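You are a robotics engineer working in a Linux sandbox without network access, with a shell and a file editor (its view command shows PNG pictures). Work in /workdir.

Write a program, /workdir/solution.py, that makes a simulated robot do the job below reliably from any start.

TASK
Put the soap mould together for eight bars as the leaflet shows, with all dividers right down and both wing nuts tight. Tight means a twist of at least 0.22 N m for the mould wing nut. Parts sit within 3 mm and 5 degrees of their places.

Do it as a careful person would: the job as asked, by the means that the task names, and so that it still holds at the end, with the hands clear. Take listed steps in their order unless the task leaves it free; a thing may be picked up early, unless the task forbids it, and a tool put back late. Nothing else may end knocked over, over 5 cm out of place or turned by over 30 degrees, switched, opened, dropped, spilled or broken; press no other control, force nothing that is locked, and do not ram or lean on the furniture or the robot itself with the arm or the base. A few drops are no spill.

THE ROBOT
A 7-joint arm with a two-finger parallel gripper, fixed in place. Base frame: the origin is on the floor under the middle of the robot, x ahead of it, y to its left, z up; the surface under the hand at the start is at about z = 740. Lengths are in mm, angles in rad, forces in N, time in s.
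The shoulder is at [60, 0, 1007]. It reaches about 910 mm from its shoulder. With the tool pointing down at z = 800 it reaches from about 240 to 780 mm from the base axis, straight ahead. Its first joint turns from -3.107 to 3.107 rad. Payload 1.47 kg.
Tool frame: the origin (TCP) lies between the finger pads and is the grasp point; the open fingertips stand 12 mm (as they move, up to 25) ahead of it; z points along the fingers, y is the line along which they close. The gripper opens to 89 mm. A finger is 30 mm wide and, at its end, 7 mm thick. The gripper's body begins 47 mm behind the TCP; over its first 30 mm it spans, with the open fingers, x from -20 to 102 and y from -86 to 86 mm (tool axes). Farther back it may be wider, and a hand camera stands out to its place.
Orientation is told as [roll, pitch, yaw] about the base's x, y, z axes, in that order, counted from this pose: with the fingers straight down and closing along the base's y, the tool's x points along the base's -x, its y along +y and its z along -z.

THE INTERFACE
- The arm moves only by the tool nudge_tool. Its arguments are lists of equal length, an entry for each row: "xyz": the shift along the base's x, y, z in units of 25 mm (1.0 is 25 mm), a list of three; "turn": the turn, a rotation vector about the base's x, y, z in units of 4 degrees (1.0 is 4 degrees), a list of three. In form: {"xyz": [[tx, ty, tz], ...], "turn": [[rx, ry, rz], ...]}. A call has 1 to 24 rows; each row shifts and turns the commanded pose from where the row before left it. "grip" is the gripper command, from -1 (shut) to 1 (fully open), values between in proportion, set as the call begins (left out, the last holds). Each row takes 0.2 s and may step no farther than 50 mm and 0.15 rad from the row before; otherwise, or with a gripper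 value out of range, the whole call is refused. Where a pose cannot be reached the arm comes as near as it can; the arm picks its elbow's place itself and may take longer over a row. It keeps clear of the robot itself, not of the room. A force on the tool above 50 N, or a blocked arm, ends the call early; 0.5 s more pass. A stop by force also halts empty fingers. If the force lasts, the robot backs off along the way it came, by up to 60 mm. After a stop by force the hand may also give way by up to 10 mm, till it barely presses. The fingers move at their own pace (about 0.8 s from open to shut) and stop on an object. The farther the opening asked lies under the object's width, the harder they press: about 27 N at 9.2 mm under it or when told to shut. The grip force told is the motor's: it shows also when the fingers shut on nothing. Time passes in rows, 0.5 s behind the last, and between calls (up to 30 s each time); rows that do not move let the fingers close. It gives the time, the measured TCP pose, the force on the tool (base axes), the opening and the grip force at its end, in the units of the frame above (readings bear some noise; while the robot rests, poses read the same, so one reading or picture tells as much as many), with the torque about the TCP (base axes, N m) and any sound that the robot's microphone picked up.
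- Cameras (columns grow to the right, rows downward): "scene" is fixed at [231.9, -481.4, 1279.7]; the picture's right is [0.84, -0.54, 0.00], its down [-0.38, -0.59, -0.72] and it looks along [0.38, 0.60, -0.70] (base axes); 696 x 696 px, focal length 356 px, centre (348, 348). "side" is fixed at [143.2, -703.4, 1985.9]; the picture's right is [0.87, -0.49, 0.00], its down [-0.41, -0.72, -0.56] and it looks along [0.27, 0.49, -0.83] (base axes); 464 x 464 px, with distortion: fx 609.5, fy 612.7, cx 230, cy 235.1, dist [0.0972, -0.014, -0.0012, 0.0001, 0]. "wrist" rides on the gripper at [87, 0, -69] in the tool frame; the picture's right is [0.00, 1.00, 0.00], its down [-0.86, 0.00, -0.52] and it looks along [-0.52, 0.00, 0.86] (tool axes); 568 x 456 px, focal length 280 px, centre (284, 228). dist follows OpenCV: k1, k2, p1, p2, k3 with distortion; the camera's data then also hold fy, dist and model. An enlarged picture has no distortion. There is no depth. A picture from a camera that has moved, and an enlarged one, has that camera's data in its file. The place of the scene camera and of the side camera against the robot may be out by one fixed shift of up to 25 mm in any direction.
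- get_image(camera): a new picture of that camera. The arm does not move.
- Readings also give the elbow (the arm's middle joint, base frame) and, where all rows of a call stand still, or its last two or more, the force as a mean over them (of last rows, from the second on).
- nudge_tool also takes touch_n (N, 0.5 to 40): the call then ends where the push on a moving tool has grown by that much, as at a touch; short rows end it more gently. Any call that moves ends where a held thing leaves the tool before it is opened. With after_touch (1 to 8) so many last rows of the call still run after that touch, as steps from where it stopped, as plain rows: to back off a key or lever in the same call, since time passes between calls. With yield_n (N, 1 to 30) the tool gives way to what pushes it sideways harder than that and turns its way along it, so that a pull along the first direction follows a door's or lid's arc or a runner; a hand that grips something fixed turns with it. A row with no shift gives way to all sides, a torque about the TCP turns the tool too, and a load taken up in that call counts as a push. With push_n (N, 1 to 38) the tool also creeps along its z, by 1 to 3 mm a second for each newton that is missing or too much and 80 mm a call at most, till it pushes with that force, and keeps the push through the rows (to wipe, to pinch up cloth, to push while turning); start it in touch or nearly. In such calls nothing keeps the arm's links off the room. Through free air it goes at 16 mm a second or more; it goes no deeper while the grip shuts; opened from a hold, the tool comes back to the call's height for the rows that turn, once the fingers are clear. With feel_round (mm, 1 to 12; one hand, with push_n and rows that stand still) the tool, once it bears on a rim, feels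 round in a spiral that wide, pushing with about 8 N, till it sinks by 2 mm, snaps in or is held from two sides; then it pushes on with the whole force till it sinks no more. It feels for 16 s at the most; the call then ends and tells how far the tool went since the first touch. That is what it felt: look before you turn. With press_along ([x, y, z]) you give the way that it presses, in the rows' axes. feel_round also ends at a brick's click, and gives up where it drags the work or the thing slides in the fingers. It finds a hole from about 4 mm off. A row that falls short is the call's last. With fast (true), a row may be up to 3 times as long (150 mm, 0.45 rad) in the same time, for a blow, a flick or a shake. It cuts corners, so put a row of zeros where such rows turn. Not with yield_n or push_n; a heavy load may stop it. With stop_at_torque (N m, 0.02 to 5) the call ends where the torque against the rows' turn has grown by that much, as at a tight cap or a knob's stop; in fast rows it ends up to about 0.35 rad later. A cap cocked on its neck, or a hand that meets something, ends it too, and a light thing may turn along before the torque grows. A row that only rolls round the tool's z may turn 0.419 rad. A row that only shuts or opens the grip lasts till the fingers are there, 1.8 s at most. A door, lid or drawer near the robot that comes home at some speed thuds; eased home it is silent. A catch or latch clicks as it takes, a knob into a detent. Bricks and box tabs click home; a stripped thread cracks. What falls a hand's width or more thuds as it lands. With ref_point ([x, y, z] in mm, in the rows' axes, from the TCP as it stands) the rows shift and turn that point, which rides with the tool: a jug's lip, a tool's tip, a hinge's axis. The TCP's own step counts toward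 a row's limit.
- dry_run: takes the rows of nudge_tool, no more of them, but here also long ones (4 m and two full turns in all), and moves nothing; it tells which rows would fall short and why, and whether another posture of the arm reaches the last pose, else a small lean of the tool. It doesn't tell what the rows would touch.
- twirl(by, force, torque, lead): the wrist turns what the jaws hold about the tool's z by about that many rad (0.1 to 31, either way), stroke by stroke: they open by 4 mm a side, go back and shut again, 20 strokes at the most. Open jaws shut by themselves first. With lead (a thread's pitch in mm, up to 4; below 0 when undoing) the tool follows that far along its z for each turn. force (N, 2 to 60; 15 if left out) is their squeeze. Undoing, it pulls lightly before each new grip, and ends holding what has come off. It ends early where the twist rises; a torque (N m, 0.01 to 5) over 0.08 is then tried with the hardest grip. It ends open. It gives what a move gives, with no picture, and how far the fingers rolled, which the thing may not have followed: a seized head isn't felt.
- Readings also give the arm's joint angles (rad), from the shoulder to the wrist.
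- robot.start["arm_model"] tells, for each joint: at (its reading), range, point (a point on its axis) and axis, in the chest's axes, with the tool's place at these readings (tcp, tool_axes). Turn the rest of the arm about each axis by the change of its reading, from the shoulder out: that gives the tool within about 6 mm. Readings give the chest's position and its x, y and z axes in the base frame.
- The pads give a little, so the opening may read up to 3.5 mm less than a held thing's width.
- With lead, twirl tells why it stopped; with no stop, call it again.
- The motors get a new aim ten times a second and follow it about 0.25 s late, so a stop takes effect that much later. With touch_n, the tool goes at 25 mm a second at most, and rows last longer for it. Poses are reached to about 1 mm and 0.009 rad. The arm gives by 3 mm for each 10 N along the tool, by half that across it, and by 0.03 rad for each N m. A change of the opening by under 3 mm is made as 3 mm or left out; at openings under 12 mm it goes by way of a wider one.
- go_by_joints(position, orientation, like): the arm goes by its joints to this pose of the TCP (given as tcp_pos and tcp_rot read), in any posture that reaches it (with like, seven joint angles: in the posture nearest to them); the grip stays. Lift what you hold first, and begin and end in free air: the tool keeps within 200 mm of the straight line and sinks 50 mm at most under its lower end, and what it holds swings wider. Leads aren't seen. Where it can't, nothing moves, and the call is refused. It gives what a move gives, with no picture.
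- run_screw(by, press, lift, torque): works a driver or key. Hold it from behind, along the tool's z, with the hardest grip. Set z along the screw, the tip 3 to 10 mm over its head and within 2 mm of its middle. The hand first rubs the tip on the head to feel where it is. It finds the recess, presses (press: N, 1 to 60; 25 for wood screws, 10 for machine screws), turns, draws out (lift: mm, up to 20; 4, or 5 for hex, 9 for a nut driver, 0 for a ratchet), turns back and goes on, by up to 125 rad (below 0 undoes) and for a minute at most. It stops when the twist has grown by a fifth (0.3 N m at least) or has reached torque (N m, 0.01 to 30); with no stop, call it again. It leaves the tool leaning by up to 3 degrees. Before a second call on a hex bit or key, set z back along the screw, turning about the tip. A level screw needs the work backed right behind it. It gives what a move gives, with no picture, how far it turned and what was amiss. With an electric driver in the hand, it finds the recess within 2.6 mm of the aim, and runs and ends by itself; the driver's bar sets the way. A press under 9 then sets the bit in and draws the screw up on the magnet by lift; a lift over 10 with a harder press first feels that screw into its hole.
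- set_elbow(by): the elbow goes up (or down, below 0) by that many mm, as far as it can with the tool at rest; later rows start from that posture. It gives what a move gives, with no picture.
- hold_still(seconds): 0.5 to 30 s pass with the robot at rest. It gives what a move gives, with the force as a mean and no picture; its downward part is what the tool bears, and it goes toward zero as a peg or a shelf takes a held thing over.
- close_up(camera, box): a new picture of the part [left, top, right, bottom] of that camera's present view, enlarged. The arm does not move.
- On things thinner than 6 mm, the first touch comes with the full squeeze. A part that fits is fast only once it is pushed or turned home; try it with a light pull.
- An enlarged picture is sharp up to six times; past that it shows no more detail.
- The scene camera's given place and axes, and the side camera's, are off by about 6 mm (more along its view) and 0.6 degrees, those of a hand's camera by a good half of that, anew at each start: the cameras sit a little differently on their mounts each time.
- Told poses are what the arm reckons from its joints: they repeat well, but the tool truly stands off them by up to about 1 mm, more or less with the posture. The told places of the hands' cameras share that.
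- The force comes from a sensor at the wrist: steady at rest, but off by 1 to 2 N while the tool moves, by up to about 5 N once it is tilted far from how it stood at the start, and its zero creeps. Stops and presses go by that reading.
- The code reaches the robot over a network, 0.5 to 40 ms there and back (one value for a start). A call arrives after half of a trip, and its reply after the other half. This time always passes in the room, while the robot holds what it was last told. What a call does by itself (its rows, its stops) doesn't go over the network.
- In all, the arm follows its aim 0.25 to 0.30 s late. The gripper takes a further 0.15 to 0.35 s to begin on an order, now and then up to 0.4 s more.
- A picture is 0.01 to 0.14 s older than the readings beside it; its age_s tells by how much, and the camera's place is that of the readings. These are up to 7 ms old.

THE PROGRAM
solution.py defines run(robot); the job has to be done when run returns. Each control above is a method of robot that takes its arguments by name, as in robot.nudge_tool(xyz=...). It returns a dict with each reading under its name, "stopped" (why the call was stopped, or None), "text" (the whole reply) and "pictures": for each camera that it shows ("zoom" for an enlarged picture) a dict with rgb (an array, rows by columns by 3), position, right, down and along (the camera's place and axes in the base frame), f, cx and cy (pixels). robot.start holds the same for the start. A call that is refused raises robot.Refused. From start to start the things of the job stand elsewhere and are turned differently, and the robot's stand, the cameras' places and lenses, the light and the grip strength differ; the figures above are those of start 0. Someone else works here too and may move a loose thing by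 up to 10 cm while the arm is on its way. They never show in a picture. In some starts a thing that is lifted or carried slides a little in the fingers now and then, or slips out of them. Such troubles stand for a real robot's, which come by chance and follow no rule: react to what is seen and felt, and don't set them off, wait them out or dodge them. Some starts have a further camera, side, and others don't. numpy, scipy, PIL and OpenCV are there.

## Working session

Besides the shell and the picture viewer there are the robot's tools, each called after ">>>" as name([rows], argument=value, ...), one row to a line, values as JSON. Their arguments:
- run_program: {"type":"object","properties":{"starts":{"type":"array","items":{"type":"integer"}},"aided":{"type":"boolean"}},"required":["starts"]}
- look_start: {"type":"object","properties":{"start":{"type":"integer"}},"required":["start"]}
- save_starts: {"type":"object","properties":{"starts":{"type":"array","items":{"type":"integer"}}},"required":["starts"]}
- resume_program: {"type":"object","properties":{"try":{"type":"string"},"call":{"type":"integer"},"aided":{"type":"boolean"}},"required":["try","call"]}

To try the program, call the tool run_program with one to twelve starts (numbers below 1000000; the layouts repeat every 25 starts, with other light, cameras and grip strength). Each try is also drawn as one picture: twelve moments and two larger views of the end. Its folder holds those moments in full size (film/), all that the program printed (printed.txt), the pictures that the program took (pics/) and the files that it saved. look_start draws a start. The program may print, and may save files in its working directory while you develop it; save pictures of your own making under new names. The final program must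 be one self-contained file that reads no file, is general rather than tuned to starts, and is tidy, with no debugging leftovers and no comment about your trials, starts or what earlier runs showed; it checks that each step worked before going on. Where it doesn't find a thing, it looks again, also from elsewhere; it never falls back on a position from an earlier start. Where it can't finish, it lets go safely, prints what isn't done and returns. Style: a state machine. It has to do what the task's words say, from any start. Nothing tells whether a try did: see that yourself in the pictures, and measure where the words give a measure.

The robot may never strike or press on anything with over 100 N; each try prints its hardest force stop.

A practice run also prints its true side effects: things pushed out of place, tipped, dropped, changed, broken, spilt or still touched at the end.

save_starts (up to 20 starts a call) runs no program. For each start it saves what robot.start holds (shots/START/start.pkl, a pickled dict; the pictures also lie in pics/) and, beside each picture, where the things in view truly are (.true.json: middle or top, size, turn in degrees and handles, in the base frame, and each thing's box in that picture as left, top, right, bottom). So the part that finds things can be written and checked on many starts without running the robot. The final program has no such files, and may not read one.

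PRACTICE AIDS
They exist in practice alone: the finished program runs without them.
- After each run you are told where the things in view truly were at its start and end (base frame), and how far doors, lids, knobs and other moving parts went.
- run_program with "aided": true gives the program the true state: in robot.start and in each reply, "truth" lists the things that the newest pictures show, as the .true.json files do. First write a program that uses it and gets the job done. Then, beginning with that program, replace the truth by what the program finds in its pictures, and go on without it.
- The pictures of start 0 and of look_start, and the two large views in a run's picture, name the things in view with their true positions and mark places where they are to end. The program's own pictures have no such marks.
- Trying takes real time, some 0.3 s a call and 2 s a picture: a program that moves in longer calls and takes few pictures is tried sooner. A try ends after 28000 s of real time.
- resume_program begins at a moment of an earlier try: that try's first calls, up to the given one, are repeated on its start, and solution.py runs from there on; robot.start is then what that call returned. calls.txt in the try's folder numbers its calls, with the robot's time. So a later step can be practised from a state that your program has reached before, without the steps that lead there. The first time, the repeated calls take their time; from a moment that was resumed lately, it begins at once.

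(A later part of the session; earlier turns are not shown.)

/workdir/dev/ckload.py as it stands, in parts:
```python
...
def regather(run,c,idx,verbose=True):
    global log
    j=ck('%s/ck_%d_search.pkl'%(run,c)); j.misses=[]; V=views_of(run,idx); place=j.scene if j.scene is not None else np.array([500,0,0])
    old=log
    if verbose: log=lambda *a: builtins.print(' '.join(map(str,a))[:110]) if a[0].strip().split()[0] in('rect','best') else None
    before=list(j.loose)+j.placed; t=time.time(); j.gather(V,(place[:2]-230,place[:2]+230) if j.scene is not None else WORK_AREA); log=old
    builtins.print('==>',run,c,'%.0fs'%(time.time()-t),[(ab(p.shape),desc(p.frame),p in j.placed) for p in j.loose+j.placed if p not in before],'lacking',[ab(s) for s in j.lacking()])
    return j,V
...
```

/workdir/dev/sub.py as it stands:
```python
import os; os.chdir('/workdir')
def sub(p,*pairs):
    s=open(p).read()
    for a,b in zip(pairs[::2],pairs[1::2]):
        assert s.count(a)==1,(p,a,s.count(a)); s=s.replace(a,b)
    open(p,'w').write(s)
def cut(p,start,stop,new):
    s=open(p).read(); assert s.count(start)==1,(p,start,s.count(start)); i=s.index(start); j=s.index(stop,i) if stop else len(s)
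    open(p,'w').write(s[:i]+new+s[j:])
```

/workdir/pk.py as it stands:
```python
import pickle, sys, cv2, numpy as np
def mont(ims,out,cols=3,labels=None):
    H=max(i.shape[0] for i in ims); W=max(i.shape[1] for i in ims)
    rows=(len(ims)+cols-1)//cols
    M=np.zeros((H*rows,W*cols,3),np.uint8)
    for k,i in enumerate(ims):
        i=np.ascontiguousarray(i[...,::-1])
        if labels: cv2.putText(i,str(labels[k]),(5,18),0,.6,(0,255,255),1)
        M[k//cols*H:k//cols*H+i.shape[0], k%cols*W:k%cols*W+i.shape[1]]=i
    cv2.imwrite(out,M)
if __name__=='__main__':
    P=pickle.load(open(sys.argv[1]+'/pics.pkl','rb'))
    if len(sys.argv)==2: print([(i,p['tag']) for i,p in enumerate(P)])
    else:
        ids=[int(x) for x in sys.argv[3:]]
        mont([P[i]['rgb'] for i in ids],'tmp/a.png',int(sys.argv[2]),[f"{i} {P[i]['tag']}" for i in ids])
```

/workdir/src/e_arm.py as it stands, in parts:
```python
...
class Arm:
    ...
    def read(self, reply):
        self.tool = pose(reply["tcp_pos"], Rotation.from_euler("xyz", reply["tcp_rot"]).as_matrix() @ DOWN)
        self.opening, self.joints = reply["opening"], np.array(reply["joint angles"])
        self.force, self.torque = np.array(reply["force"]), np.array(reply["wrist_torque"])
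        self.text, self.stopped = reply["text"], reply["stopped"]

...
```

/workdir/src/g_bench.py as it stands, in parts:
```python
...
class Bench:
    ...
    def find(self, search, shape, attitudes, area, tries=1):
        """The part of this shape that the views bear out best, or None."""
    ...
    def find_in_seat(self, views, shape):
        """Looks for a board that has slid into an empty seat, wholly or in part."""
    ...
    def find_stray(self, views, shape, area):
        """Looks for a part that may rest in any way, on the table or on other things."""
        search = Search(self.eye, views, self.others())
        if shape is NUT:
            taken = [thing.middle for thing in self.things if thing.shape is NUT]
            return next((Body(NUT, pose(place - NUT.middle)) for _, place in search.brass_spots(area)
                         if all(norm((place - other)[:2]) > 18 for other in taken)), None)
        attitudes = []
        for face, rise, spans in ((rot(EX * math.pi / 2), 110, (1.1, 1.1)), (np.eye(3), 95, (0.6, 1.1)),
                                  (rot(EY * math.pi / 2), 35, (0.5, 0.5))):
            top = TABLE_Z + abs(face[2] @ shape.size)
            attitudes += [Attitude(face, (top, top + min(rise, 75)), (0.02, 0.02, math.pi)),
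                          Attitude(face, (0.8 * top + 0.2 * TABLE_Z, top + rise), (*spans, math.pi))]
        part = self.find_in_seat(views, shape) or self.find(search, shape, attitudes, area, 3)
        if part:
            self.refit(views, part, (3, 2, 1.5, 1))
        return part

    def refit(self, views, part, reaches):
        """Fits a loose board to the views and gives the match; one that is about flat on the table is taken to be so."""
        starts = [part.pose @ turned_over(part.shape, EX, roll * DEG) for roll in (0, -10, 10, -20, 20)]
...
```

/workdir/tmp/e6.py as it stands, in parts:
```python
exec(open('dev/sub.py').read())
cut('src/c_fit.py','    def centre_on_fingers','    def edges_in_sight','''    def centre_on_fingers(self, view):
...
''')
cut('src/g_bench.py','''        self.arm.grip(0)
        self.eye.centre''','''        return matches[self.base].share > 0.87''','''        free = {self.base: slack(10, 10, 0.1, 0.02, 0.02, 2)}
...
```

```bash
cd /workdir; python3 - <<'E'
exec(open('dev/sub.py').read())
sub('src/g_bench.py','''        part = self.find_in_seat(views, shape) or self.find(search, shape, attitudes, area, 3)
        if part:
            self.refit(views, part, (3, 2, 1.5, 1))
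        return part
''','''        part = self.find_in_seat(views, shape)
        if not part:
            part = self.find(search, shape, attitudes, area, 3)
            if part:
                self.refit(views, part, (3, 2, 1.5, 1))
        return part
''')
E
grep -n "== search #604" -A14 runs/033_start35/log.txt | cut -c1-140 | head -30; cat src/f_plan.py
```

```text
924:== search #604
925- #605 n1 grip=1.0 p 576.7 141.6 965.7 F 0.1 -0.5 -0.3 M 0.08 0.04 0.00 o88.8  e 0.1 0.2 0.0
926- #606 n14  p 471.8 46.0 983.9 F 0.0 -0.3 0.2 M 0.04 0.05 0.05 o88.8  e 0.2 -0.5 0.1
927- #607 s by=100 p 471.8 46.3 983.7 F 0.0 -0.3 0.1 M 0.05 0.03 0.05 o88.8 
928- #608 n1  p 471.8 46.4 983.8 F 0.0 -0.3 0.1 M 0.05 0.04 0.04 o88.8  e 0.2 -0.1 -0.0
929- #610 n5  p 612.3 64.0 984.4 F 0.1 -0.4 0.2 M 0.06 0.04 0.06 o88.8  e 0.4 -0.1 0.6
930- #611 s by=100 p 611.9 64.3 984.1 F 0.0 -0.4 0.1 M 0.06 0.03 0.06 o88.8 
931- #612 n1  p 611.8 64.2 984.1 F 0.0 -0.4 0.1 M 0.07 0.03 0.06 o88.8  e -0.1 0.1 0.3
932- #614 n8  p 591.2 214.7 983.8 F 0.0 -0.3 0.1 M 0.04 0.03 0.04 o88.8  e -0.1 0.5 -0.0
933- #615 s by=100 p 591.1 214.6 983.6 F 0.0 -0.3 -0.1 M 0.05 0.02 0.04 o88.8 
934- #616 n1  p 591.2 214.6 983.7 F -0.1 -0.3 -0.1 M 0.05 0.01 0.04 o88.8  e -0.1 0.4 -0.1
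935- #618 n5  p 451.4 193.5 983.6 F -0.5 -0.5 -0.5 M 0.09 -0.05 0.04 o88.8  e -0.7 -0.4 -0.2
936- #619 s by=100 p 452.2 193.8 983.6 F 0.1 -0.3 -0.1 M 0.05 0.03 0.04 o88.8 
937- #620 n1  p 452.2 193.8 984.5 F 0.1 -0.3 0.0 M 0.06 0.04 0.04 o88.8  e 0.1 -0.1 0.7
938-  fit v[91, 92, 93, 94] B 449/609 e117 d[ 0.32  0.01 -0.11 -0.15  0.09 -0.05]
# ---------------------------------------------------------------- planning grasps

TABLE = Body(Shape("table", "grey", (30, 30, 30)), pose((0, 0, TABLE_Z)))
TABLE.shape.solids = box(-2000, 2000, -2000, 2000, -100, 0)[None]
REACH_MARGIN = 10.0
STANDOFF = 55.0
STEEPEST_LEAN = 66 * DEG


@dataclass(eq=False)
class Seat:
    """A place in the mould, in the frame of the base; a part meets it `entry` mm before it is home."""
    name: str
    shape: Shape
    pose: np.ndarray
    entry: float
    part: Body = None


def mould_seats():
    """The seats in the order of the leaflet."""
    quarter, bar_top = math.pi / 2, WALL_HEIGHT + BAR_THICKNESS
    return ([Seat("a long side", SIDE, flat_pose(0, y, WALL_HEIGHT, yaw), GROOVE_DEPTH)
             for y, yaw in ((-GROOVE_Y, 0), (GROOVE_Y, math.pi))]
            + [Seat("a short end", END, flat_pose(x, 0, WALL_HEIGHT, yaw), WALL_HEIGHT)
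               for x, yaw in ((-END_X, -quarter), (END_X, quarter))]
            + [Seat("the long divider", LONG_DIVIDER, flat_pose(0, 0, WALL_HEIGHT), WALL_HEIGHT)]
            + [Seat("a cross divider", CROSS_DIVIDER, flat_pose(x, 0, WALL_HEIGHT, quarter), WALL_HEIGHT)
               for x in CROSS_X]
            + [Seat("a clamp bar", BAR, flat_pose(x, 0, bar_top, quarter), STUD_HEIGHT - WALL_HEIGHT)
               for x in (-STUD_X, STUD_X)]
            + [Seat("a wing nut", NUT, flat_pose(x, 0, bar_top), STUD_HEIGHT - bar_top) for x in (-STUD_X, STUD_X)])


def separation(frame, solids, other_frame, other_solids):
    """A lower bound on the distance between two sets of boxes; below zero where they overlap."""
    own, other = frame[:3, :3].T, other_frame[:3, :3].T
    crossed = np.cross(own[:, None], other[None]).reshape(-1, 3)
    axes = np.r_[own, other, unit(crossed[norm(crossed) > 0.05])]
    (middle, half), (other_middle, other_half) = (
        (apply(f, boxes.mean(axis=1)) @ axes.T, (boxes[:, 1] - boxes[:, 0]) / 2 @ np.abs(axes @ f[:3, :3]).T)
        for f, boxes in ((frame, solids), (other_frame, other_solids)))
    return (np.abs(middle[:, None] - other_middle) - half[:, None] - other_half).max(axis=2).min()


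def clearance(frame, solids, bodies):
    return min((separation(frame, solids, body.frame, body.shape.solids) for body in bodies), default=math.inf)


def hand_clearance(tool, opening, bodies):
    return clearance(tool, np.r_[finger_boxes(opening), HAND_BOXES], bodies)


def strain(arm, tool, rise):
    """How awkward it is for the arm to work at each pose, behind it and `rise` mm above it; infinite where it cannot."""
    lean, (bend, twist) = np.arctan2(norm(tool[..., :2, 2]), -tool[..., 2, 2]), arm.wrist(tool)
    spare = np.min([arm.spare_reach(tool), arm.spare_reach(shift(z=rise) @ tool),
                    arm.spare_reach(tool @ shift(z=-STANDOFF)) + 6], axis=0)
    twist = np.abs(twist)
    cost = (np.maximum(30 - spare, 0) / 10 + np.maximum(twist - 2.6, 0) * 12 + 0.1 * twist
            + np.maximum(0.4 - bend, 0) * 12 + np.maximum(lean - 48 * DEG, 0) / (4 * DEG)
            + np.maximum(EASY_STRETCH - arm.stretch(tool @ shift(z=-STANDOFF)), 0) / 8)
    for missed in arm.out_of_reach:
        off = tool - missed
        cost = cost + 15 * (norm(off[..., :2, 3]) < 60) * (norm(norm(off[..., :3, :3])) < 0.6)
    possible = (lean < STEEPEST_LEAN) & (spare > REACH_MARGIN) & (bend > LEAST_BEND) & (twist < MOST_TWIST)
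    return np.where(possible, cost, math.inf)[()]


def cheapest(options, surcharge):
    """Of (cost, option) pairs the option that is cheapest once a surcharge, dear to work out, is added."""
    best = math.inf, None
    for cost, option in sorted(options, key=lambda pair: pair[0]):
        if cost >= best[0]:
            break
        best = min(best, (cost + surcharge(option), option), key=lambda pair: pair[0])
    return best[1]


@dataclass(eq=False)
class Grasp:
    """The tool's pose in the part's frame as the fingers close, and once they have drawn the part square.

    The part is thought of as turned by `symmetry` first. Only some grasps can bring it into a seat.
    """
    closing: np.ndarray
    holding: np.ndarray
    width: float
    play: float
    depth: float
    cost: float
    symmetry: np.ndarray
    for_seating: bool = False

    @property
    def opening(self):
        return self.width + 2 * self.play

    def crowding(self, tool, around):
        """The cost of what is near the hand at this pose of the tool, on its way there and as the fingers close."""
        room = hand_clearance(tool, self.opening, around)
        for back, opening in ((STANDOFF, self.opening), (0, self.width + 1)):
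            if room > 1:
                room = min(room, hand_clearance(tool @ shift(z=-back), opening, around))
        return max(0.0, 5 - room) / 2 if room > 1 else math.inf


def grasp_from_above(width, offset, depth, yaw, pitch, roll, play, cost):
    tip = (offset, 0, 15.5 * abs(math.sin(pitch)) - depth)
    closing, holding = (pose(tip, tool_axes(yaw, pitch, lean)) @ shift(z=-fingertip_reach(width)) for lean in (roll, 0))
    cost += abs(pitch) / (6 * DEG) + abs(roll) / (4 * DEG) + (7 - play) / 2
    return Grasp(closing, holding, width, play, depth, cost, np.eye(4))


@functools.cache
def seating_grasps(shape):
    """Ways to hold a part by its faces so that it can go into the mould with an end or a notch in the camera's view.

    The offsets count away from the camera's side.
    """
    offsets = {SIDE: (0, -25, 25, -50, 50, -75, 75), LONG_DIVIDER: (-20, -35, 0, 25, -60, 50),
               BAR: (0, -20, 20, -40, 40)}.get(shape, (22, 17, 28, 11, -24, -32))
    depths = (11, 16) if shape is BAR else (28, 21)
    rolls = (0, -8, 8, -16, 16) if shape is BAR else (0,)
    grasps = [grasp_from_above(shape.size[1], -offset * math.cos(yaw), depth, yaw, pitch * DEG, roll * DEG, play,
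                               0.7 * rank + 3 * (depth != depths[0]))
              for (rank, offset), depth, yaw, pitch, roll, play in itertools.product(
                  enumerate(offsets), depths, (0, math.pi), (0, 8, -8, 16, -16, 24, 32, 40, 48), rolls, (7, 3.5))]
    return [replace(grasp, symmetry=turn, for_seating=True) for grasp in grasps for turn in symmetries(shape)]


@functools.cache
def shifting_grasps(shape):
    """Ways to hold a part from any of its four long faces, only to set it down in another way; deep ones are best."""
    result = []
    for quarters in range(4):
        stance = turned_over(shape, EX, quarters * math.pi / 2)
        length, width, height = np.abs(stance[:3, :3] @ shape.size)
        top = stance @ shift(*shape.middle + EZ * height / 2)
        if shape is BAR and quarters % 2:
            top, width = shift(z=(width - BAR_THICKNESS) / 2) @ top, BAR_THICKNESS
        depths = (26, 14) if height > 30 else (max(height + 7, 16), height - 1.2, max(height / 2, 7))
        for offset, yaw, pitch, depth, play in itertools.product(
                (0, -0.15, 0.15, -0.3, 0.3), (0, math.pi), (0, -12, 12, -28, 28, -45, 45), depths, (7, 3.5)):
            grasp = grasp_from_above(width, offset * length, depth, yaw, pitch * DEG, 0, play,
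                                     abs(offset) * length / 15 + np.interp(depth, (3, 13, 21), (10, 2.5, 0)))
            result.append(replace(grasp, closing=top @ grasp.closing, holding=top @ grasp.holding))
    return [grasp for grasp in result if separation(grasp.closing, HAND_BOXES, np.eye(4), shape.hull) > 3]


@dataclass(eq=False)
class Plan:
    """Takes the part with this grasp into a seat, or else through some poses to rest."""
    part: Body
    grasp: Grasp
    seat: Seat = None
    rest: list = None
    regrips: int = 0


def table_spots(arm, things):
    """Places within easy reach and not far beyond the racks, which stand well inside the table's edges."""
    sideways = [thing.middle[1] for thing in things if thing.shape in (BASE, LONG_RACK, SHORT_RACK)]
    spots = [np.r_[arm.shoulder[:2] + distance * np.array([math.cos(bearing), math.sin(bearing)]), TABLE_Z]
             for bearing in np.arange(-56, 57, 7) * DEG for distance in (330, 400, 470, 540, 610)]
    return [spot for spot in spots if spot[0] > 340 and min(sideways) - 200 < spot[1] < max(sideways) + 200]


def free_spots(arm, things, count):
    """The places that have the most room round them."""
    relief = Relief(things)
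    room = ndimage.distance_transform_edt(relief.heights <= TABLE_Z + 1) * relief.CELL
    return sorted(table_spots(arm, things), key=lambda spot: -room[tuple(relief.cell_of(spot))])[:count]


def resting(frame, shape, level):
    """The pose raised or lowered until the shape rests on the level."""
    return shift(z=level - apply(frame, corners(shape.bounds))[:, 2].min()) @ frame


def plan_standing(arm, shape, grasp, things):
    """The tool's pose that stands a held board on a free spot near by."""
    around, options = [thing for thing in things if thing is not TABLE], []
    for spot, yaw in itertools.product(free_spots(arm, things, 14), np.arange(12) * math.pi / 6):
        rest = resting(flat_pose(*spot, yaw), shape, TABLE_Z)
        tool, room = rest @ grasp.holding, clearance(rest, shape.solids, around)
        options.append((strain(arm, tool, 100) + max(0.0, 40 - room) / 2 + gap(tool, arm.aim)[0] / 150
                        + abs(arm.heading(tool) - arm.heading(arm.aim)), tool))
    tool = cheapest(options, lambda option: grasp.crowding(option, around))
    if tool is None:
        raise Trouble("there is no room to stand the %s on the table" % shape.name)
    return tool


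def propping(shape, slot, width):
    """Poses in which a divider, set into a wide slot, leans more and more until the pegs hold it."""
    half = shape.size[1] / 2
    most = math.atan((width - 1.65 * half) / PEG_HEIGHT)
    for lean in np.linspace(most / 2, most, 10):
        yield slot @ shift(y=PEG_HEIGHT / 2 * math.tan(lean), z=half * math.sin(lean)) @ spin(EX * lean)


def rests(arm, shape, things):
    """Free ways to leave a part, each with its cost and its poses: upright, on end or flat.

    A divider is too thin to stand, so it is propped in a wide slot of a rack: on end at a row of pegs, or upright.
    """
    quarter, to_middle = math.pi / 2, shift(*-shape.middle)
    attitudes = [(spin(EX * side * quarter), 0) for side in (-1, 1)]
    if shape not in DIVIDERS:
        attitudes += [(spin(EY * side * quarter), 3) for side in (-1, 1)] + [(np.eye(4), 0)]
    others = [thing for thing in things if thing is not TABLE]
    for (rank, spot), (attitude, cost), yaw in itertools.product(
            enumerate(free_spots(arm, things, 10)), attitudes, np.arange(8) * math.pi / 4):
        frame = resting(flat_pose(*spot, arm.bearing(spot) + yaw) @ attitude @ to_middle, shape, TABLE_Z)
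        if clearance(frame, shape.bounds[None], others) > 25:
            yield cost + rank / 4, [frame]
    racks = [thing for thing in others if thing.shape in WIDE_SLOTS and shape in DIVIDERS]
    for rack, row, side, lean, edge in itertools.product(racks, (-1, 0, 1), (-1, 1), (0, 2), (0, 2)):
        x, y, width = WIDE_SLOTS[rack.shape]
        slot = rack.pose @ flat_pose(row * x, side * y, 0, lean * quarter)
        for end in (-1, 1) if row else (0,) * int(shape.size[0] > 2 * x + 30):
            stance = shift(z=shape.size[0 if end else 2] / 2) @ spin(EZ * edge * quarter) @ spin(EY * end * quarter)
            frames = [foot @ stance @ to_middle for foot in propping(shape, slot, width)]
            if min(clearance(frames[k], shape.bounds[None], set(others) - {rack}) for k in (0, -1)) > 12:
                yield 3 + (15 - width) / 2, frames


class Planner:
    """Finds the easiest series of moves that brings a part into a seat, by way of rests where it is taken anew.

    `costs` tells what each grasp costs at each stop: the parts as they lie, then the rests, then the seats.
    What crowds the hand is dear to work out, and is added only for the moves that come into question.
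    """
    MOVE_COST = 10.0

    def __init__(self, arm, base, parts, seats, things, grasps, stops=()):
        self.arm, self.parts, self.seats, self.things, self.grasps = arm, parts, seats, things, grasps
        self.rests = [frames for _, frames in stops]
        self.fees = np.r_[[math.inf] * len(parts), [cost + self.MOVE_COST for cost, _ in stops], [0.0] * len(seats)]
        closing, holding, turns = (np.array([getattr(grasp, name) for grasp in grasps])
                                   for name in ("closing", "holding", "symmetry"))
        self.tools = ([(part.frame, turns @ closing) for part in parts]
                      + [(frames[-1], turned) for turned in [turns @ holding] for frames in self.rests]
                      + [(shift(z=1.5) @ base.pose @ seat.pose, holding) for seat in seats])
        hands = np.array([np.r_[finger_boxes(grasp.width), HAND_BOXES] for grasp in grasps])
        middles, halves = hands.mean(axis=2), (hands[:, :, 1] - hands[:, :, 0]) / 2
        self.costs = np.full((len(self.tools), len(grasps)), math.inf, np.float32)
        rises = [40] * (len(parts) + len(stops)) + [seat.entry + 10 for seat in seats]
        firsts = [None] * len(parts) + [frames[0] if frames[1:] else None for frames in self.rests] + [None] * len(seats)
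        for costs, (frame, held), rise, first in zip(self.costs, self.tools, rises, firsts):
            up = frame[2] @ held
            lowest = up[:, 3] + np.min(dot(middles, up[:, None, :3]) - dot(halves, np.abs(up[:, None, :3])), axis=1)
            open_to = (lowest > TABLE_Z + 1) & (up[:, 2] < -math.cos(STEEPEST_LEAN))
            costs[open_to] = np.max([strain(arm, at @ held[open_to], rise) for at in (frame, first) if at is not None], axis=0)
        self.costs[-len(seats):, [not grasp.for_seating for grasp in grasps]] = math.inf
        self.checked = np.zeros(self.costs.shape, bool)

    def shun(self, tools):
        """Makes it dear to take a part with the tool near to one of these poses."""
        for (costs, (frame, held)), tool in itertools.product(zip(self.costs, self.tools[:len(self.parts)]), tools):
            off = inv(tool) @ frame @ held
            costs += 8 * (norm(off[:, :3, 3]) < 12) * (np.abs(off[:, 1, 1]) > 0.9)

    def keep_hold(self):
        """Starts from the last grasp, with which the hand holds the part already."""
        self.costs[0], self.checked[0] = math.inf, True
        self.costs[0, -1] = 0

    def check(self, stop, grasp):
        """Adds the cost of crowding; gives what it has added."""
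        if self.checked[stop, grasp]:
            return 0.0
        frame, held = self.tools[stop]
        moved = self.parts if len(self.parts) == 1 else self.parts[stop:stop + 1]
        extra = self.grasps[grasp].crowding(frame @ held[grasp], set(self.things) - {TABLE, *moved})
        self.costs[stop, grasp] += extra
        self.checked[stop, grasp] = True
        return extra

    def series(self):
        """The cheapest moves as far as the costs are known, as (stop, grasp, next stop); empty if there are none."""
        seated = np.arange(len(self.costs)) >= len(self.costs) - len(self.seats)
        left, own, moves = np.where(seated, 0, math.inf), np.float32([grasp.cost for grasp in self.grasps]), []
        for _ in range(4 if self.rests else 1):
            setting = self.costs + np.float32(left + self.fees)[:, None]
            taking = self.costs + (own + setting.min(axis=0))
            left = np.where(seated, 0, taking.min(axis=1))
        stop = left[:len(self.parts)].argmin()
        while left[stop] < math.inf and not seated[stop]:
            grasp = taking[stop].argmin()
            moves.append((stop, grasp, setting[:, grasp].argmin()))
            stop = moves[-1][2]
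        return moves

    def first_move(self):
        """The plan for the first move of the best series, or None."""
        if self.rests:
            for grasp in np.flatnonzero(self.costs[0] < math.inf):
                self.check(0, grasp)
        for _ in range(300 if self.rests else self.costs.size):
            moves = self.series()
            if not moves:
                break
            extra = sum(self.check(stop, grasp) for start, grasp, end in moves for stop in (start, end))
            if extra <= (2 if self.rests else 0):
                start, grasp, end = moves[0]
                plan = Plan(self.parts[start], self.grasps[grasp])
                if len(moves) > 1:
                    return replace(plan, rest=self.rests[end - len(self.parts)])
                return replace(plan, seat=self.seats[end - len(self.costs)])
        return None


def plan_seating(arm, base, parts, seats, things, shunned=()):
    """The easiest way to bring one of the parts straight into one of the seats, or None."""
    planner = Planner(arm, base, parts, seats, things, seating_grasps(seats[0].shape))
    planner.shun(shunned)
    return planner.first_move()


def plan_shifting(arm, base, part, seats, things, shunned=(), held=None):
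    """A way to set the part down so that it can be seated in the end, or None; it may be `held` already."""
    shape, around = part.shape, [thing for thing in things if thing is not part]
    grasps = seating_grasps(shape) + shifting_grasps(shape)
    grasps += [replace(held, symmetry=np.eye(4), for_seating=False)] if held else []
    planner = Planner(arm, base, [part], seats, around, grasps, list(rests(arm, shape, around)))
    planner.costs[0, :len(seating_grasps(shape))] = math.inf
    planner.shun(shunned)
    if held:
        planner.keep_hold()
    return planner.first_move()


@dataclass(eq=False)
class Slide:
    """Moves a part along a level way, with the shut fingertips pressed on it at this pose of the tool."""
    part: Body
    tool: np.ndarray
    way: np.ndarray


def fingertips_on(spot, axes):
    """The tool's pose at which the shut fingertips, turned by `axes`, come down on the spot."""
    tool = pose(spot - fingertip_reach(0) * axes[:, 2], axes)
    return shift(z=spot[2] - apply(tool, corners(finger_boxes(0)[0]))[:, 2].min()) @ tool


def plan_sliding(arm, part, things):
    """The slide that gives the part the most room for the fingers, or None."""
    around, spots = [thing for thing in things if thing not in (part, TABLE)], np.array(table_spots(arm, things))
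    points = apply(part.frame, np.concatenate(NUT_PIECES) if part.shape is NUT else skin(part.shape.bounds[None], 8))
    top = np.r_[part.middle[:2], points[norm((points - part.middle)[:, :2]) < 16, 2].max()]
    relief = Relief(around)
    room = ndimage.distance_transform_edt(relief.heights < points[:, 2].min() + 6) * relief.CELL

    def awkwardness(tool):
        return strain(arm, tool, 30) if hand_clearance(tool, 0, around) > 1 else math.inf

    def buried(way):
        return np.sum(relief.under(points + way) > points[:, 2] + 4)

    tools = [(abs(aside) / 4 + abs(pitch) / 10 + awkwardness(tool), tool) for heading, pitch, aside in itertools.product(
        np.arange(-150, 151, 30) * DEG, (0, -20, 20, 40), (0, -9, 9))
        for axes in [tool_axes(arm.bearing(top) + heading, pitch * DEG)]
        for tool in [fingertips_on(top + aside * unit(axes[:, 0] * (1, 1, 0)), axes)]]
    options = []
    for distance, angle in itertools.product((12, 25, 45, 70, 110), np.arange(16) * math.pi / 8):
        way = distance * rot(EZ * angle)[:, 0]
        if max(buried(way * share) for share in np.linspace(0.1, 1, 10)) <= buried(0):
            gaps = np.minimum(room[tuple(relief.cell_of(points + way).T)], 30)
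            outside = max(0.0, norm((spots - top - way)[:, :2]).min() - 45)
            options += [(cost + distance / 12 + outside / 2 - gaps.min() - gaps.mean(), Slide(part, tool, way))
                        for cost, tool in sorted(tools, key=lambda pair: pair[0])[:10]]
    return cheapest(options, lambda slide: max(awkwardness(shift(*slide.way * share) @ slide.tool) for share in (0.5, 1)))
```

```bash
cd /workdir; cat > /tmp/v.py <<'E'
exec(open('/workdir/dev/ckload.py').read())
j,V=regather('033_start35',604,[91,92,93,94])
E
python3 /tmp/v.py 2>&1 | tail -8; ./mk dev/x16.py
```

```text
  best v[91, 92, 93, 94] CB 277/302 e31 [755.39 398.92 759.87 | -0.30 -0.30 40.84] d[ 0.65 -0.6   0.01 -0.2  -
  best v[91, 92, 93, 94] CB 362/434 e41 [575.99 142.22 820.60 | -0.23 -0.09 -77.21] d[575.99 142.22 820.6   -0
==> 033_start35 604 2s [('CB', '[575.99 142.22 820.60 | -0.23 -0.09 -77.21]', True)] lacking []
```

>>> run_program(starts=[35,55,57,61,56,50])

```text
start 35: the program ran to its end; ended at 1867 s after 1119 calls; force stops 0; side effects: none; picture: runs/034_start35/film.png
truly, at the start (base frame, mm): soap mould base middle [457.0, 117.0, 786.0], turned -168.0 degrees; long mould side middle [392.0, 412.0, 768.0], turned -55.0 degrees; long mould side middle [585.0, 432.0, 774.0], turned 90.0 degrees; short mould end middle [535.0, -87.0, 771.0], turned -180.0 degrees; short mould end middle [535.0, -263.0, 771.0], turned 0.0 degrees; long divider middle [535.0, 432.0, 771.0], turned -90.0 degrees; cross divider middle [535.0, -131.0, 771.0], turned 0.0 degrees; cross divider middle [535.0, -175.0, 771.0], turned 0.0 degrees; cross divider middle [535.0, -219.0, 771.0], turned 0.0 degrees; teal clamp bar middle [756.0, 399.0, 750.0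], turned -139.0 degrees; teal clamp bar middle [711.0, -161.0, 750.0], turned 2.0 degrees; mould wing nut middle [503.0, -363.0, 748.0], turned 96.0 degrees; mould wing nut middle [684.0, -255.0, 748.0], turned 130.0 degrees
truly, at the end (base frame, mm): soap mould base middle [457.0, 117.0, 786.0], turned -168.0 degrees; long mould side middle [443.0, 183.0, 783.0], turned -168.0 degrees; long mould side middle [471.0, 51.0, 783.0], turned 12.0 degrees; short mould end middle [351.0, 95.0, 786.0], turned -78.0 degrees; short mould end middle [562.0, 139.0, 786.0], turned 102.0 degrees; long divider middle [457.0, 117.0, 786.0], turned 12.0 degrees; cross divider middle [405.0, 107.0, 786.0], turned 102.0 degrees; cross divider middle [456.0, 118.0, 786.0], turned 102.0 degrees; cross divider middle [508.0, 128.0, 786.0], turned 102.0 degrees; teal clamp bar middle [576.0, 142.0, 813.0], turned -78.0 degrees; teal clamp bar middle [338.0, 92.0, 813.0], turned 101.0 degrees; mould wing nut middle [576.0, 142.0, 832.0], turned 105.0 degrees; mould wing nut middle [337.0, 92.0, 832.0], turned -141.0 degrees
Setback: the part has left the fingers
Setback: the part has left the fingers
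Setback: a long divider is not where it was
Setback: the part has left the fingers
Setback: a cross divider is not where it was
Setback: the part has left the fingers
Setback: a cross divider is not where it was
Setback: the part has left the fingers
Setback: the part has left the fingers
Setback: the part has left the fingers
The mould is together.

start 55: the program ran to its end; ended at 1701 s after 1051 calls; force stops 0; side effects: none; picture: runs/034_start55/film.png
truly, at the start (base frame, mm): soap mould base middle [602.0, 12.0, 786.0], turned -5.0 degrees; long mould side middle [435.0, 448.0, 768.0], turned -120.0 degrees; long mould side middle [379.0, 68.0, 768.0], turned -105.0 degrees; short mould end middle [535.0, -187.0, 771.0], turned -180.0 degrees; short mould end middle [535.0, -363.0, 771.0], turned 0.0 degrees; long divider middle [535.0, 332.0, 771.0], turned -90.0 degrees; cross divider middle [535.0, -231.0, 771.0], turned 0.0 degrees; cross divider middle [535.0, -275.0, 771.0], turned 0.0 degrees; cross divider middle [535.0, -319.0, 771.0], turned 0.0 degrees; teal clamp bar middle [767.0, 225.0, 750.0], turned 74.0 degrees; teal clamp bar middle [845.0, -190.0, 750.0], turned 20.0 degrees; mould wing nut middle [344.0, -333.0, 748.0], turned 177.0 degrees; mould wing nut middle [397.0, -301.0, 748.0], turned 9.0 degrees
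truly, at the end (base frame, mm): soap mould base middle [602.0, 11.0, 786.0], turned -5.0 degrees; long mould side middle [609.0, 78.0, 783.0], turned 175.0 degrees; long mould side middle [597.0, -55.0, 783.0], turned -5.0 degrees; short mould end middle [496.0, 22.0, 786.0], turned -95.0 degrees; short mould end middle [710.0, 2.0, 786.0], turned 85.0 degrees; long divider middle [428.0, 255.0, 833.0], turned 0.0 degrees; cross divider middle [535.0, -231.0, 771.0], turned 0.0 degrees; cross divider middle [535.0, -275.0, 771.0], turned 0.0 degrees; cross divider middle [535.0, -319.0, 771.0], turned 0.0 degrees; teal clamp bar middle [767.0, 225.0, 750.0], turned 74.0 degrees; teal clamp bar middle [845.0, -190.0, 750.0], turned 20.0 degrees; mould wing nut middle [344.0, -333.0, 748.0], turned 177.0 degrees; mould wing nut middle [397.0, -301.0, 748.0], turned 9.0 degrees
Setback: the part has left the fingers
Setback: the part has left the fingers
Setback: the part has left the fingers
Setback: the part has left the fingers
Setback: the part has left the fingers
Setback: the part has left the fingers
Setback: a long divider has no room round it for the fingers
Setback: a long divider is not where it was
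Setback: a long divider is not where it was
Setback: a long divider is not where it was
Setback: a long divider is not where it was
Setback: the part has left the fingers
Setback: a long divider is not where it was
Setback: a long divider is not where it was
Not done: the long divider, a cross divider, a cross divider, a cross divider, a clamp bar, a clamp bar, a wing nut, a wing nut

start 57: the program ran to its end; ended at 1436 s after 946 calls; force stops 0; side effects: none; picture: runs/034_start57/film.png
truly, at the start (base frame, mm): soap mould base middle [395.0, 27.0, 786.0], turned -24.0 degrees; long mould side middle [409.0, 212.0, 768.0], turned -1.0 degrees; long mould side middle [409.0, 416.0, 768.0], turned -119.0 degrees; short mould end middle [535.0, -137.0, 771.0], turned -180.0 degrees; short mould end middle [535.0, -313.0, 771.0], turned 0.0 degrees; long divider middle [535.0, 382.0, 771.0], turned -90.0 degrees; cross divider middle [535.0, -181.0, 771.0], turned 0.0 degrees; cross divider middle [535.0, -225.0, 771.0], turned 0.0 degrees; cross divider middle [535.0, -269.0, 771.0], turned 0.0 degrees; teal clamp bar middle [759.0, 388.0, 750.0], turned 16.0 degrees; teal clamp bar middle [722.0, -317.0, 750.0], turned -124.0 degrees; mould wing nut middle [487.0, -409.0, 748.0], turned -21.0 degrees; mould wing nut middle [589.0, -387.0, 748.0], turned 143.0 degrees
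truly, at the end (base frame, mm): soap mould base middle [392.0, 27.0, 786.0], turned -24.0 degrees; long mould side middle [365.0, -35.0, 783.0], turned -24.0 degrees; long mould side middle [419.0, 88.0, 783.0], turned 157.0 degrees; short mould end middle [293.0, 70.0, 786.0], turned -114.0 degrees; short mould end middle [491.0, -16.0, 786.0], turned 66.0 degrees; long divider middle [392.0, 27.0, 786.0], turned 157.0 degrees; cross divider middle [344.0, 47.0, 786.0], turned -114.0 degrees; cross divider middle [440.0, 6.0, 786.0], turned 66.0 degrees; cross divider middle [392.0, 27.0, 786.0], turned -114.0 degrees; teal clamp bar middle [281.0, 76.0, 813.0], turned -113.0 degrees; teal clamp bar middle [504.0, -21.0, 813.0], turned -113.0 degrees; mould wing nut middle [504.0, -22.0, 832.0], turned -124.0 degrees; mould wing nut middle [280.0, 76.0, 832.0], turned -104.0 degrees
Setback: the part has left the fingers
Setback: the part has left the fingers
Setback: the part has left the fingers
Setback: the fingers have not closed on the wing nut
The mould is together.

start 61: the program ran to its end; ended at 1991 s after 1310 calls; force stops 0; side effects: none; picture: runs/034_start61/film.png
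truly, at the start (base frame, mm): soap mould base middle [655.0, -9.0, 786.0], turned 8.0 degrees; long mould side middle [406.0, 246.0, 768.0], turned -101.0 degrees; long mould side middle [585.0, 332.0, 774.0], turned 90.0 degrees; short mould end middle [535.0, -187.0, 771.0], turned -180.0 degrees; short mould end middle [535.0, -363.0, 771.0], turned 0.0 degrees; long divider middle [535.0, 332.0, 771.0], turned -90.0 degrees; cross divider middle [535.0, -231.0, 771.0], turned 0.0 degrees; cross divider middle [535.0, -275.0, 771.0], turned 0.0 degrees; cross divider middle [535.0, -319.0, 771.0], turned 0.0 degrees; teal clamp bar middle [712.0, 244.0, 750.0], turned -21.0 degrees; teal clamp bar middle [718.0, -301.0, 750.0], turned -137.0 degrees; mould wing nut middle [464.0, -431.0, 748.0], turned -34.0 degrees; mould wing nut middle [541.0, -472.0, 749.0], turned -21.0 degrees
truly, at the end (base frame, mm): soap mould base middle [619.0, -14.0, 786.0], turned 8.0 degrees; long mould side middle [611.0, 52.0, 783.0], turned -172.0 degrees; long mould side middle [629.0, -81.0, 783.0], turned 8.0 degrees; short mould end middle [726.0, 0.0, 786.0], turned 98.0 degrees; short mould end middle [512.0, -29.0, 786.0], turned -82.0 degrees; long divider middle [620.0, -14.0, 786.0], turned -172.0 degrees; cross divider middle [619.0, -14.0, 786.0], turned -82.0 degrees; cross divider middle [568.0, -22.0, 786.0], turned 98.0 degrees; cross divider middle [671.0, -7.0, 786.0], turned -82.0 degrees; teal clamp bar middle [499.0, -30.0, 813.0], turned 98.0 degrees; teal clamp bar middle [740.0, 2.0, 813.0], turned 97.0 degrees; mould wing nut middle [499.0, -31.0, 832.0], turned -115.0 degrees; mould wing nut middle [519.0, -360.0, 753.0], turned 59.0 degrees
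Setback: the part has left the fingers
Setback: the part has left the fingers
Setback: the fingers have not closed on the clamp bar
Setback: the part has left the fingers
Setback: the fingers have not closed on the clamp bar
Setback: a clamp bar has no room round it for the fingers
Setback: the fingers have not closed on the clamp bar
Setback: the part has left the fingers
Setback: a wing nut has no room round it for the fingers
Setback: a wing nut is not where it was
Setback: the fingers met something beside the wing nut
Setback: the fingers met something beside the wing nut
Setback: the fingers met something beside the wing nut
Setback: the fingers met something beside the wing nut
Setback: the fingers met something beside the wing nut
Setback: the fingers met something beside the wing nut
Setback: the fingers have not closed on the wing nut
Setback: the fingers met something beside the wing nut
Setback: the fingers met something beside the wing nut
Setback: the fingers met something beside the wing nut
Setback: the fingers met something beside the wing nut
Setback: the fingers met something beside the wing nut
Setback: the fingers met something beside the wing nut
Not done: a wing nut

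start 56: the program ran to its end; ended at 1562 s after 947 calls; force stops 0; side effects: none; picture: runs/034_start56/film.png
truly, at the start (base frame, mm): soap mould base middle [546.0, 3.0, 786.0], turned 89.0 degrees; long mould side middle [286.0, 143.0, 768.0], turned -67.0 degrees; long mould side middle [585.0, 332.0, 774.0], turned 90.0 degrees; short mould end middle [535.0, -187.0, 771.0], turned -180.0 degrees; short mould end middle [535.0, -363.0, 771.0], turned 0.0 degrees; long divider middle [535.0, 332.0, 771.0], turned -90.0 degrees; cross divider middle [535.0, -231.0, 771.0], turned 0.0 degrees; cross divider middle [535.0, -275.0, 771.0], turned 0.0 degrees; cross divider middle [535.0, -319.0, 771.0], turned 0.0 degrees; teal clamp bar middle [671.0, 317.0, 750.0], turned -74.0 degrees; teal clamp bar middle [695.0, -182.0, 750.0], turned 103.0 degrees; mould wing nut middle [441.0, -416.0, 748.0], turned 148.0 degrees; mould wing nut middle [583.0, -480.0, 748.0], turned -19.0 degrees
truly, at the end (base frame, mm): soap mould base middle [546.0, 3.0, 786.0], turned 88.0 degrees; long mould side middle [479.0, 5.0, 783.0], turned -92.0 degrees; long mould side middle [613.0, 1.0, 783.0], turned 88.0 degrees; short mould end middle [549.0, 111.0, 786.0], turned 178.0 degrees; short mould end middle [543.0, -105.0, 786.0], turned -1.0 degrees; long divider middle [546.0, 3.0, 786.0], turned 88.0 degrees; cross divider middle [547.0, 55.0, 786.0], turned -2.0 degrees; cross divider middle [546.0, 3.0, 786.0], turned -2.0 degrees; cross divider middle [545.0, -49.0, 786.0], turned -2.0 degrees; teal clamp bar middle [543.0, -120.0, 813.0], turned 178.0 degrees; teal clamp bar middle [548.0, 125.0, 813.0], turned 178.0 degrees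; mould wing nut middle [549.0, 125.0, 832.0], turned -102.0 degrees; mould wing nut middle [542.0, -119.0, 832.0], turned -138.0 degrees; soap mould leaflet middle [890.0, 112.0, 873.0], turned -100.0 degrees
Setback: the part has left the fingers
Setback: the part has left the fingers
Setback: the part has left the fingers
The mould is together.

start 50: the program ran to its end; ended at 2068 s after 1315 calls; force stops 0; side effects: none; picture: runs/034_start50/film.png
truly, at the start (base frame, mm): soap mould base middle [530.0, 79.0, 786.0], turned -11.0 degrees; long mould side middle [409.0, 454.0, 772.0], turned -46.0 degrees; long mould side middle [628.0, 247.0, 768.0], turned 178.0 degrees; short mould end middle [535.0, -137.0, 771.0], turned -180.0 degrees; short mould end middle [535.0, -313.0, 771.0], turned 0.0 degrees; long divider middle [535.0, 382.0, 771.0], turned -90.0 degrees; cross divider middle [535.0, -181.0, 771.0], turned 0.0 degrees; cross divider middle [535.0, -225.0, 771.0], turned 0.0 degrees; cross divider middle [535.0, -269.0, 771.0], turned 0.0 degrees; teal clamp bar middle [742.0, 292.0, 750.0], turned -4.0 degrees; teal clamp bar middle [740.0, -290.0, 750.0], turned 76.0 degrees; mould wing nut middle [533.0, -463.0, 748.0], turned 54.0 degrees; mould wing nut middle [550.0, -377.0, 748.0], turned -15.0 degrees
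truly, at the end (base frame, mm): soap mould base middle [529.0, 76.0, 786.0], turned -11.0 degrees; long mould side middle [518.0, 11.0, 783.0], turned -11.0 degrees; long mould side middle [542.0, 142.0, 783.0], turned 169.0 degrees; short mould end middle [423.0, 97.0, 786.0], turned -101.0 degrees; short mould end middle [636.0, 57.0, 786.0], turned 79.0 degrees; long divider middle [530.0, 77.0, 786.0], turned 169.0 degrees; cross divider middle [530.0, 77.0, 786.0], turned -101.0 degrees; cross divider middle [479.0, 87.0, 786.0], turned 79.0 degrees; cross divider middle [581.0, 67.0, 786.0], turned -101.0 degrees; teal clamp bar middle [410.0, 99.0, 813.0], turned -101.0 degrees; teal clamp bar middle [650.0, 54.0, 813.0], turned -100.0 degrees; mould wing nut middle [409.0, 99.0, 832.0], turned -97.0 degrees; mould wing nut middle [649.0, 54.0, 832.0], turned -118.0 degrees
Setback: the part has left the fingers
Setback: the part has left the fingers
Setback: a cross divider has no room round it for the fingers
Setback: the fingers met something beside the cross divider
Setback: a cross divider has no room round it for the fingers
Setback: the part has left the fingers
Setback: a cross divider is not right down
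Setback: a cross divider is not where it was
Setback: the part has left the fingers
Setback: the clamp bar does not find its stud
Setback: the clamp bar has to be gripped anew
Setback: a clamp bar is not where it was
Setback: the part has left the fingers
Setback: the wing nut does not take the thread
The mould is together.
```

```bash
cd /workdir; cat lgs; cat lg; cat sv; ./lgs 034_start55 | tail -70 | cut -c1-150
```

```text
#!/bin/sh
# lgs RUN : short log after first DROP, without bulk fits
W=${W:-150} ./lg runs/$1 | sed -n '/^DROP\|Setback/,$p' | grep -vE '^ fit v\[[0-9]+, [0-9]+, [0-9]+' 
#!/bin/sh
# lg RUN [from-pattern] : compact log
sed -e 's/stopped in row \([0-9]*\): the force on the tool changed.*/TOUCH\1/' -e "s/{'touch_n': /{t/" -e 's/  */ /g' -e 's/\[ /[/g' -e 's/ \]/]/g' -e 's/-0\. /0 /g' -e 's/ 0\. / 0 /g' $1/log.txt | cut -c1-${W:-260}
#!/usr/bin/env python3
# sv cols scale run:view ...
exec(open('/workdir/dev/util.py').read())
ims=[];C={}
for a in sys.argv[3:]:
    r,i=a.split(':'); r=glob.glob('/workdir/runs/'+r)[0]
    if i=='end':
        im=cv2.imread(r+'/film.png')[600:,640:,::-1]; ims.append(im); continue
    if r not in C: C[r]=load_views(r)
    ims.append(show(C[r][int(i.rstrip('n'))],float(sys.argv[2]),not i.endswith('n')))
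mont(ims,'/workdir/tmp/a.png',int(sys.argv[1]),sys.argv[3:])
 #995 n1 grip=0.44 p 343.9 274.8 999.6 F -0.7 0.0 0.3 M -0.02 -0.06 -0.01 o64.0 e 0.3 0.3 -0.2
 #996 n12 p 464.0 255.1 970.5 F -0.7 -0.3 0.3 M 0.02 -0.11 -0.01 o64.0 e 0.5 -0.1 0.2
 #997 n4 p 464.0 255.2 899.0 F -0.4 0.2 0.3 M -0.02 -0.09 0.03 o64.0 e 0.5 0.0 0.6
 best v[180] LD 168/169 e30 [432.73 229.98 835.23 | -89.99 -56.13 179.92] d[1.09 -1.25 0.11 -0.06 -0.04 0.11]
== take #998
 #999 n2 p 454.9 254.9 883.4 F -0.5 0.0 0.3 M 0.00 -0.08 0.01 o64.0 e 0.0 -0.1 0.1
 #1000 n10 touch=5 p 438.4 255.1 852.2 F -0.6 0.0 0.5 M -0.01 -0.11 0.01 o64.0 e 0.5 0.1 0.6
 #1001 n1 grip=-1.0 p 438.5 255.1 852.4 F -0.7 -0.1 0.6 M 0.00 -0.13 0.01 o50.0 e 0.6 0.1 0.8
 #1002 n5 touch=15 p 438.0 254.9 876.8 F -0.7 0.0 -0.1 M -0.01 -0.11 0.02 o50.0 e 0.1 -0.1 0.2
== put_down #1002
 fit v[181] LD* 115/124 e35 d[-0.26 0.14 0.01 0.01 0.11 -0.03]
 #1004 n4 p 465.4 254.8 897.7 F -0.9 -0.2 -0.1 M 0.00 -0.12 0.00 o50.0 e -0.2 0.2 -0.0
 #1005 n1 p 465.8 254.9 890.3 F -0.8 0.0 0.2 M -0.01 -0.14 0.01 o50.0 e 0.2 0.3 0.6
 fit v[182] LD* 0/0 e0 d[0. 0 0. 0 0. 0.]
 #1007 n1 p 465.5 254.7 887.7 F -0.8 -0.1 0.0 M 0.01 -0.13 0.01 o50.0 e -0.1 0.1 -0.0
 #1008 n11 touch=2.5 p 465.7 254.5 866.9 F -0.9 -0.3 0.1 M 0.03 -0.15 -0.01 o50.0 e 0.1 -0.1 0.2
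 #1009 n18 touch=2 p 466.0 254.7 861.7 F -0.8 -0.1 0.9 M 0.01 -0.13 0.01 o50.0 TOUCH11: e 0.4 0.1 0.0
 #1010 n8 touch=2 p 440.8 254.8 854.8 F -0.7 -0.1 -0.1 M -0.01 -0.11 0.01 o50.0 e 0.1 0.1 0.5
 #1011 n1 p 440.8 254.8 854.7 F -0.7 0.1 0.1 M -0.02 -0.12 0.03 o50.0 e 0.1 0.1 -0.1
 #1012 n1 grip=0.44 p 440.8 254.8 854.7 F -0.7 0.1 0.5 M -0.03 -0.13 0.02 o64.0 e 0.1 0.1 -0.1
 #1013 n7 p 467.5 254.3 902.8 F -0.8 0.1 0.5 M -0.01 -0.13 0.03 o64.0 e -0.5 -0.3 0.2
== inspect #1013
 #1014 n1 grip=1.0 p 468.6 254.8 902.9 F -0.6 -0.1 0.5 M 0.00 -0.12 0.01 o88.8 e 0.6 0.2 0.3
 #1015 n16 p 415.8 170.1 999.6 F -0.7 -0.1 0.3 M -0.01 -0.06 0.01 o88.8 e -0.5 0.1 -0.2
 #1016 n1 p 416.3 170.3 999.7 F -0.6 0.0 0.4 M -0.02 -0.04 0.00 o88.8 e 0.0 0.3 -0.1
 #1018 n6 p 344.3 274.4 999.6 F -0.6 0.0 0.2 M -0.01 -0.06 -0.01 o88.8 e 0.7 -0.1 -0.2
 #1019 n1 p 344.3 274.4 999.7 F -0.7 0.0 0.2 M -0.01 -0.07 -0.02 o88.8 e 0.7 -0.1 -0.1
 best v[183, 184] LD 372/386 e97 [432.08 230.35 833.16 | -90.09 -56.27 -179.90] d[-0.69 -3.01 -0.67 0.03 -0.08 -2.45]
== choose #1020
== approach #1020 LD c6.2 [429.24 229.68 831.94 | -90.00 -53.82 179.95]
 #1021 n1 grip=0.44 p 344.2 274.4 999.7 F -0.7 0.0 0.3 M -0.01 -0.06 -0.01 o64.0 e 0.6 -0.1 -0.1
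 #1022 n12 p 463.7 254.8 970.6 F -0.6 -0.2 0.4 M 0.02 -0.10 0.00 o64.0 e 0.4 -0.5 0.6
 #1023 n4 p 464.0 254.2 898.4 F -0.6 0.1 0.6 M -0.01 -0.11 0.02 o64.0 e 0.7 -1.1 0.5
 #1024 n1 p 463.6 255.2 897.6 F -0.5 0.0 0.4 M 0.00 -0.09 0.01 o64.0 e 0.3 -0.1 -0.3
 best v[185] LD 166/169 e28 [432.53 230.03 834.60 | -90.06 -56.11 179.98] d[0.95 -1.18 0.32 -0.07 0.07 0.17]
== take #1025
 #1026 n2 p 454.5 254.9 882.4 F -0.6 -0.1 0.5 M 0.01 -0.11 0.01 o64.0 e -0.2 -0.1 -0.3
 #1027 n9 touch=5 p 438.0 254.9 850.6 F -0.6 0.1 0.3 M -0.02 -0.10 0.02 o64.0 e 0.3 -0.1 -0.4
 #1028 n1 grip=-1.0 p 438.0 255.0 850.5 F -0.6 0.1 0.4 M -0.01 -0.10 0.02 o50.0 e 0.3 -0.0 -0.5
 #1029 n5 touch=15 p 437.7 255.0 875.9 F -0.7 0.0 -0.1 M -0.01 -0.11 0.01 o50.0 e -0.0 -0.0 -0.1
== put_down #1029
 fit v[186] LD* 17/130 e5 d[-4.28 0.59 -0.05 0 -0.05 -0.21]
 #1031 n4 p 465.0 254.5 896.1 F -0.8 0.0 -0.1 M 0.00 -0.12 0.02 o50.0 e 0.0 -0.2 -0.1
 #1032 n1 p 465.3 254.9 887.7 F -0.8 0.1 0.2 M -0.01 -0.14 0.02 o50.0 e 0.3 0.2 -0.5
 fit v[187] LD* 0/0 e0 d[0. 0 0. 0 0. 0.]
 #1034 n1 p 465.1 254.7 885.6 F -0.6 0.0 -0.1 M 0.00 -0.09 0.02 o50.0 e 0.1 0.0 -0.6
 #1035 n11 touch=2.5 p 464.9 254.4 870.5 F -0.5 0.1 0.4 M 0.02 -0.12 0.02 o50.0 TOUCH10: e -0.1 -0.3 0.0
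 #1036 n4 p 465.4 254.8 882.7 F -0.7 -0.1 -0.2 M 0.00 -0.10 0.01 o50.0 e 0.4 0.1 0.2
 #1037 n2 p 462.3 254.7 886.1 F -0.6 0.0 -0.1 M 0.00 -0.10 0.01 o50.0 e 0.2 0.0 -0.1
 #1038 n11 touch=2.5 p 462.3 254.5 869.5 F -0.6 0.0 0.6 M 0.01 -0.14 0.02 o50.0 TOUCH11: e 0.2 -0.2 0.0
 #1039 n4 p 462.1 254.3 881.4 F -0.7 0.0 -0.1 M 0.00 -0.11 0.02 o50.0 e -0.0 -0.4 -0.1
 #1040 n3 p 467.4 254.6 885.8 F -1.3 0.1 -0.5 M -0.02 -0.01 0.03 o50.0 e -0.4 -0.1 -0.4
 #1041 n11 touch=2.5 p 467.8 255.1 870.2 F -0.7 0.0 0.6 M 0.01 -0.13 0.02 o50.0 TOUCH11: e -0.0 0.4 0.0
 #1042 n4 p 467.8 255.0 882.3 F -0.7 -0.1 -0.1 M 0.00 -0.10 0.02 o50.0 e -0.0 0.3 0.1
 #1043 n4 p 459.6 255.0 885.9 F -0.7 -0.1 -0.2 M 0.00 -0.10 0.01 o50.0 e 0.3 0.3 -0.3
 #1044 n11 touch=2.5 p 459.6 254.5 867.8 F -0.8 -0.1 -0.1 M 0.00 -0.13 0.01 o50.0 TOUCH11: e 0.3 -0.2 0.0
 #1045 n8 touch=2 p 435.2 254.8 860.8 F -0.6 0.0 -0.1 M -0.01 -0.09 0.02 o50.0 e 0.4 0.1 0.6
 #1046 n1 p 435.1 254.6 861.4 F -0.6 0.1 -0.1 M -0.02 -0.10 0.03 o50.0 e 0.3 -0.1 0.6
 #1047 n1 grip=0.44 p 435.2 254.7 861.5 F -0.5 0.0 0.2 M -0.01 -0.07 0.02 o64.0 e 0.4 0.0 0.7
 #1048 n7 p 462.3 254.3 909.5 F -0.7 -0.1 0.3 M 0.01 -0.10 0.00 o64.0 e 0.1 -0.4 1.0
== give_up #1048
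!! Not done: the long divider, a cross divider, a cross divider, a cross divider, a clamp bar, a clamp bar, a wing nut, a wing nut
 #1049 n1 p 462.3 254.5 910.3 F -0.7 0.0 0.3 M 0.00 -0.10 0.01 o64.0 e 0.1 -0.2 0.8
 #1050 n1 grip=0.22 p 462.3 254.5 910.4 F -0.6 0.0 0.3 M -0.01 -0.09 0.01 o54.0 e 0.1 -0.2 0.9
 #1051 n7 p 489.8 254.5 958.1 F -0.7 0.1 0.4 M -0.02 -0.11 0.02 o54.0 e 0.2 -0.1 0.9
a long side [-0.42 0.72 -0.26 | 0.24 0.01 0.06]
a long side [0.43 -0.14 0.01 | -0.29 0.01 -0.14]
a short end [0.26 -0.29 0.04 | -0.02 -0.01 0.08]
a short end [-0.27 0.76 0.12 | 0.01 0.00 -0.01]
cpu 279.94141483699997 MB 328
```

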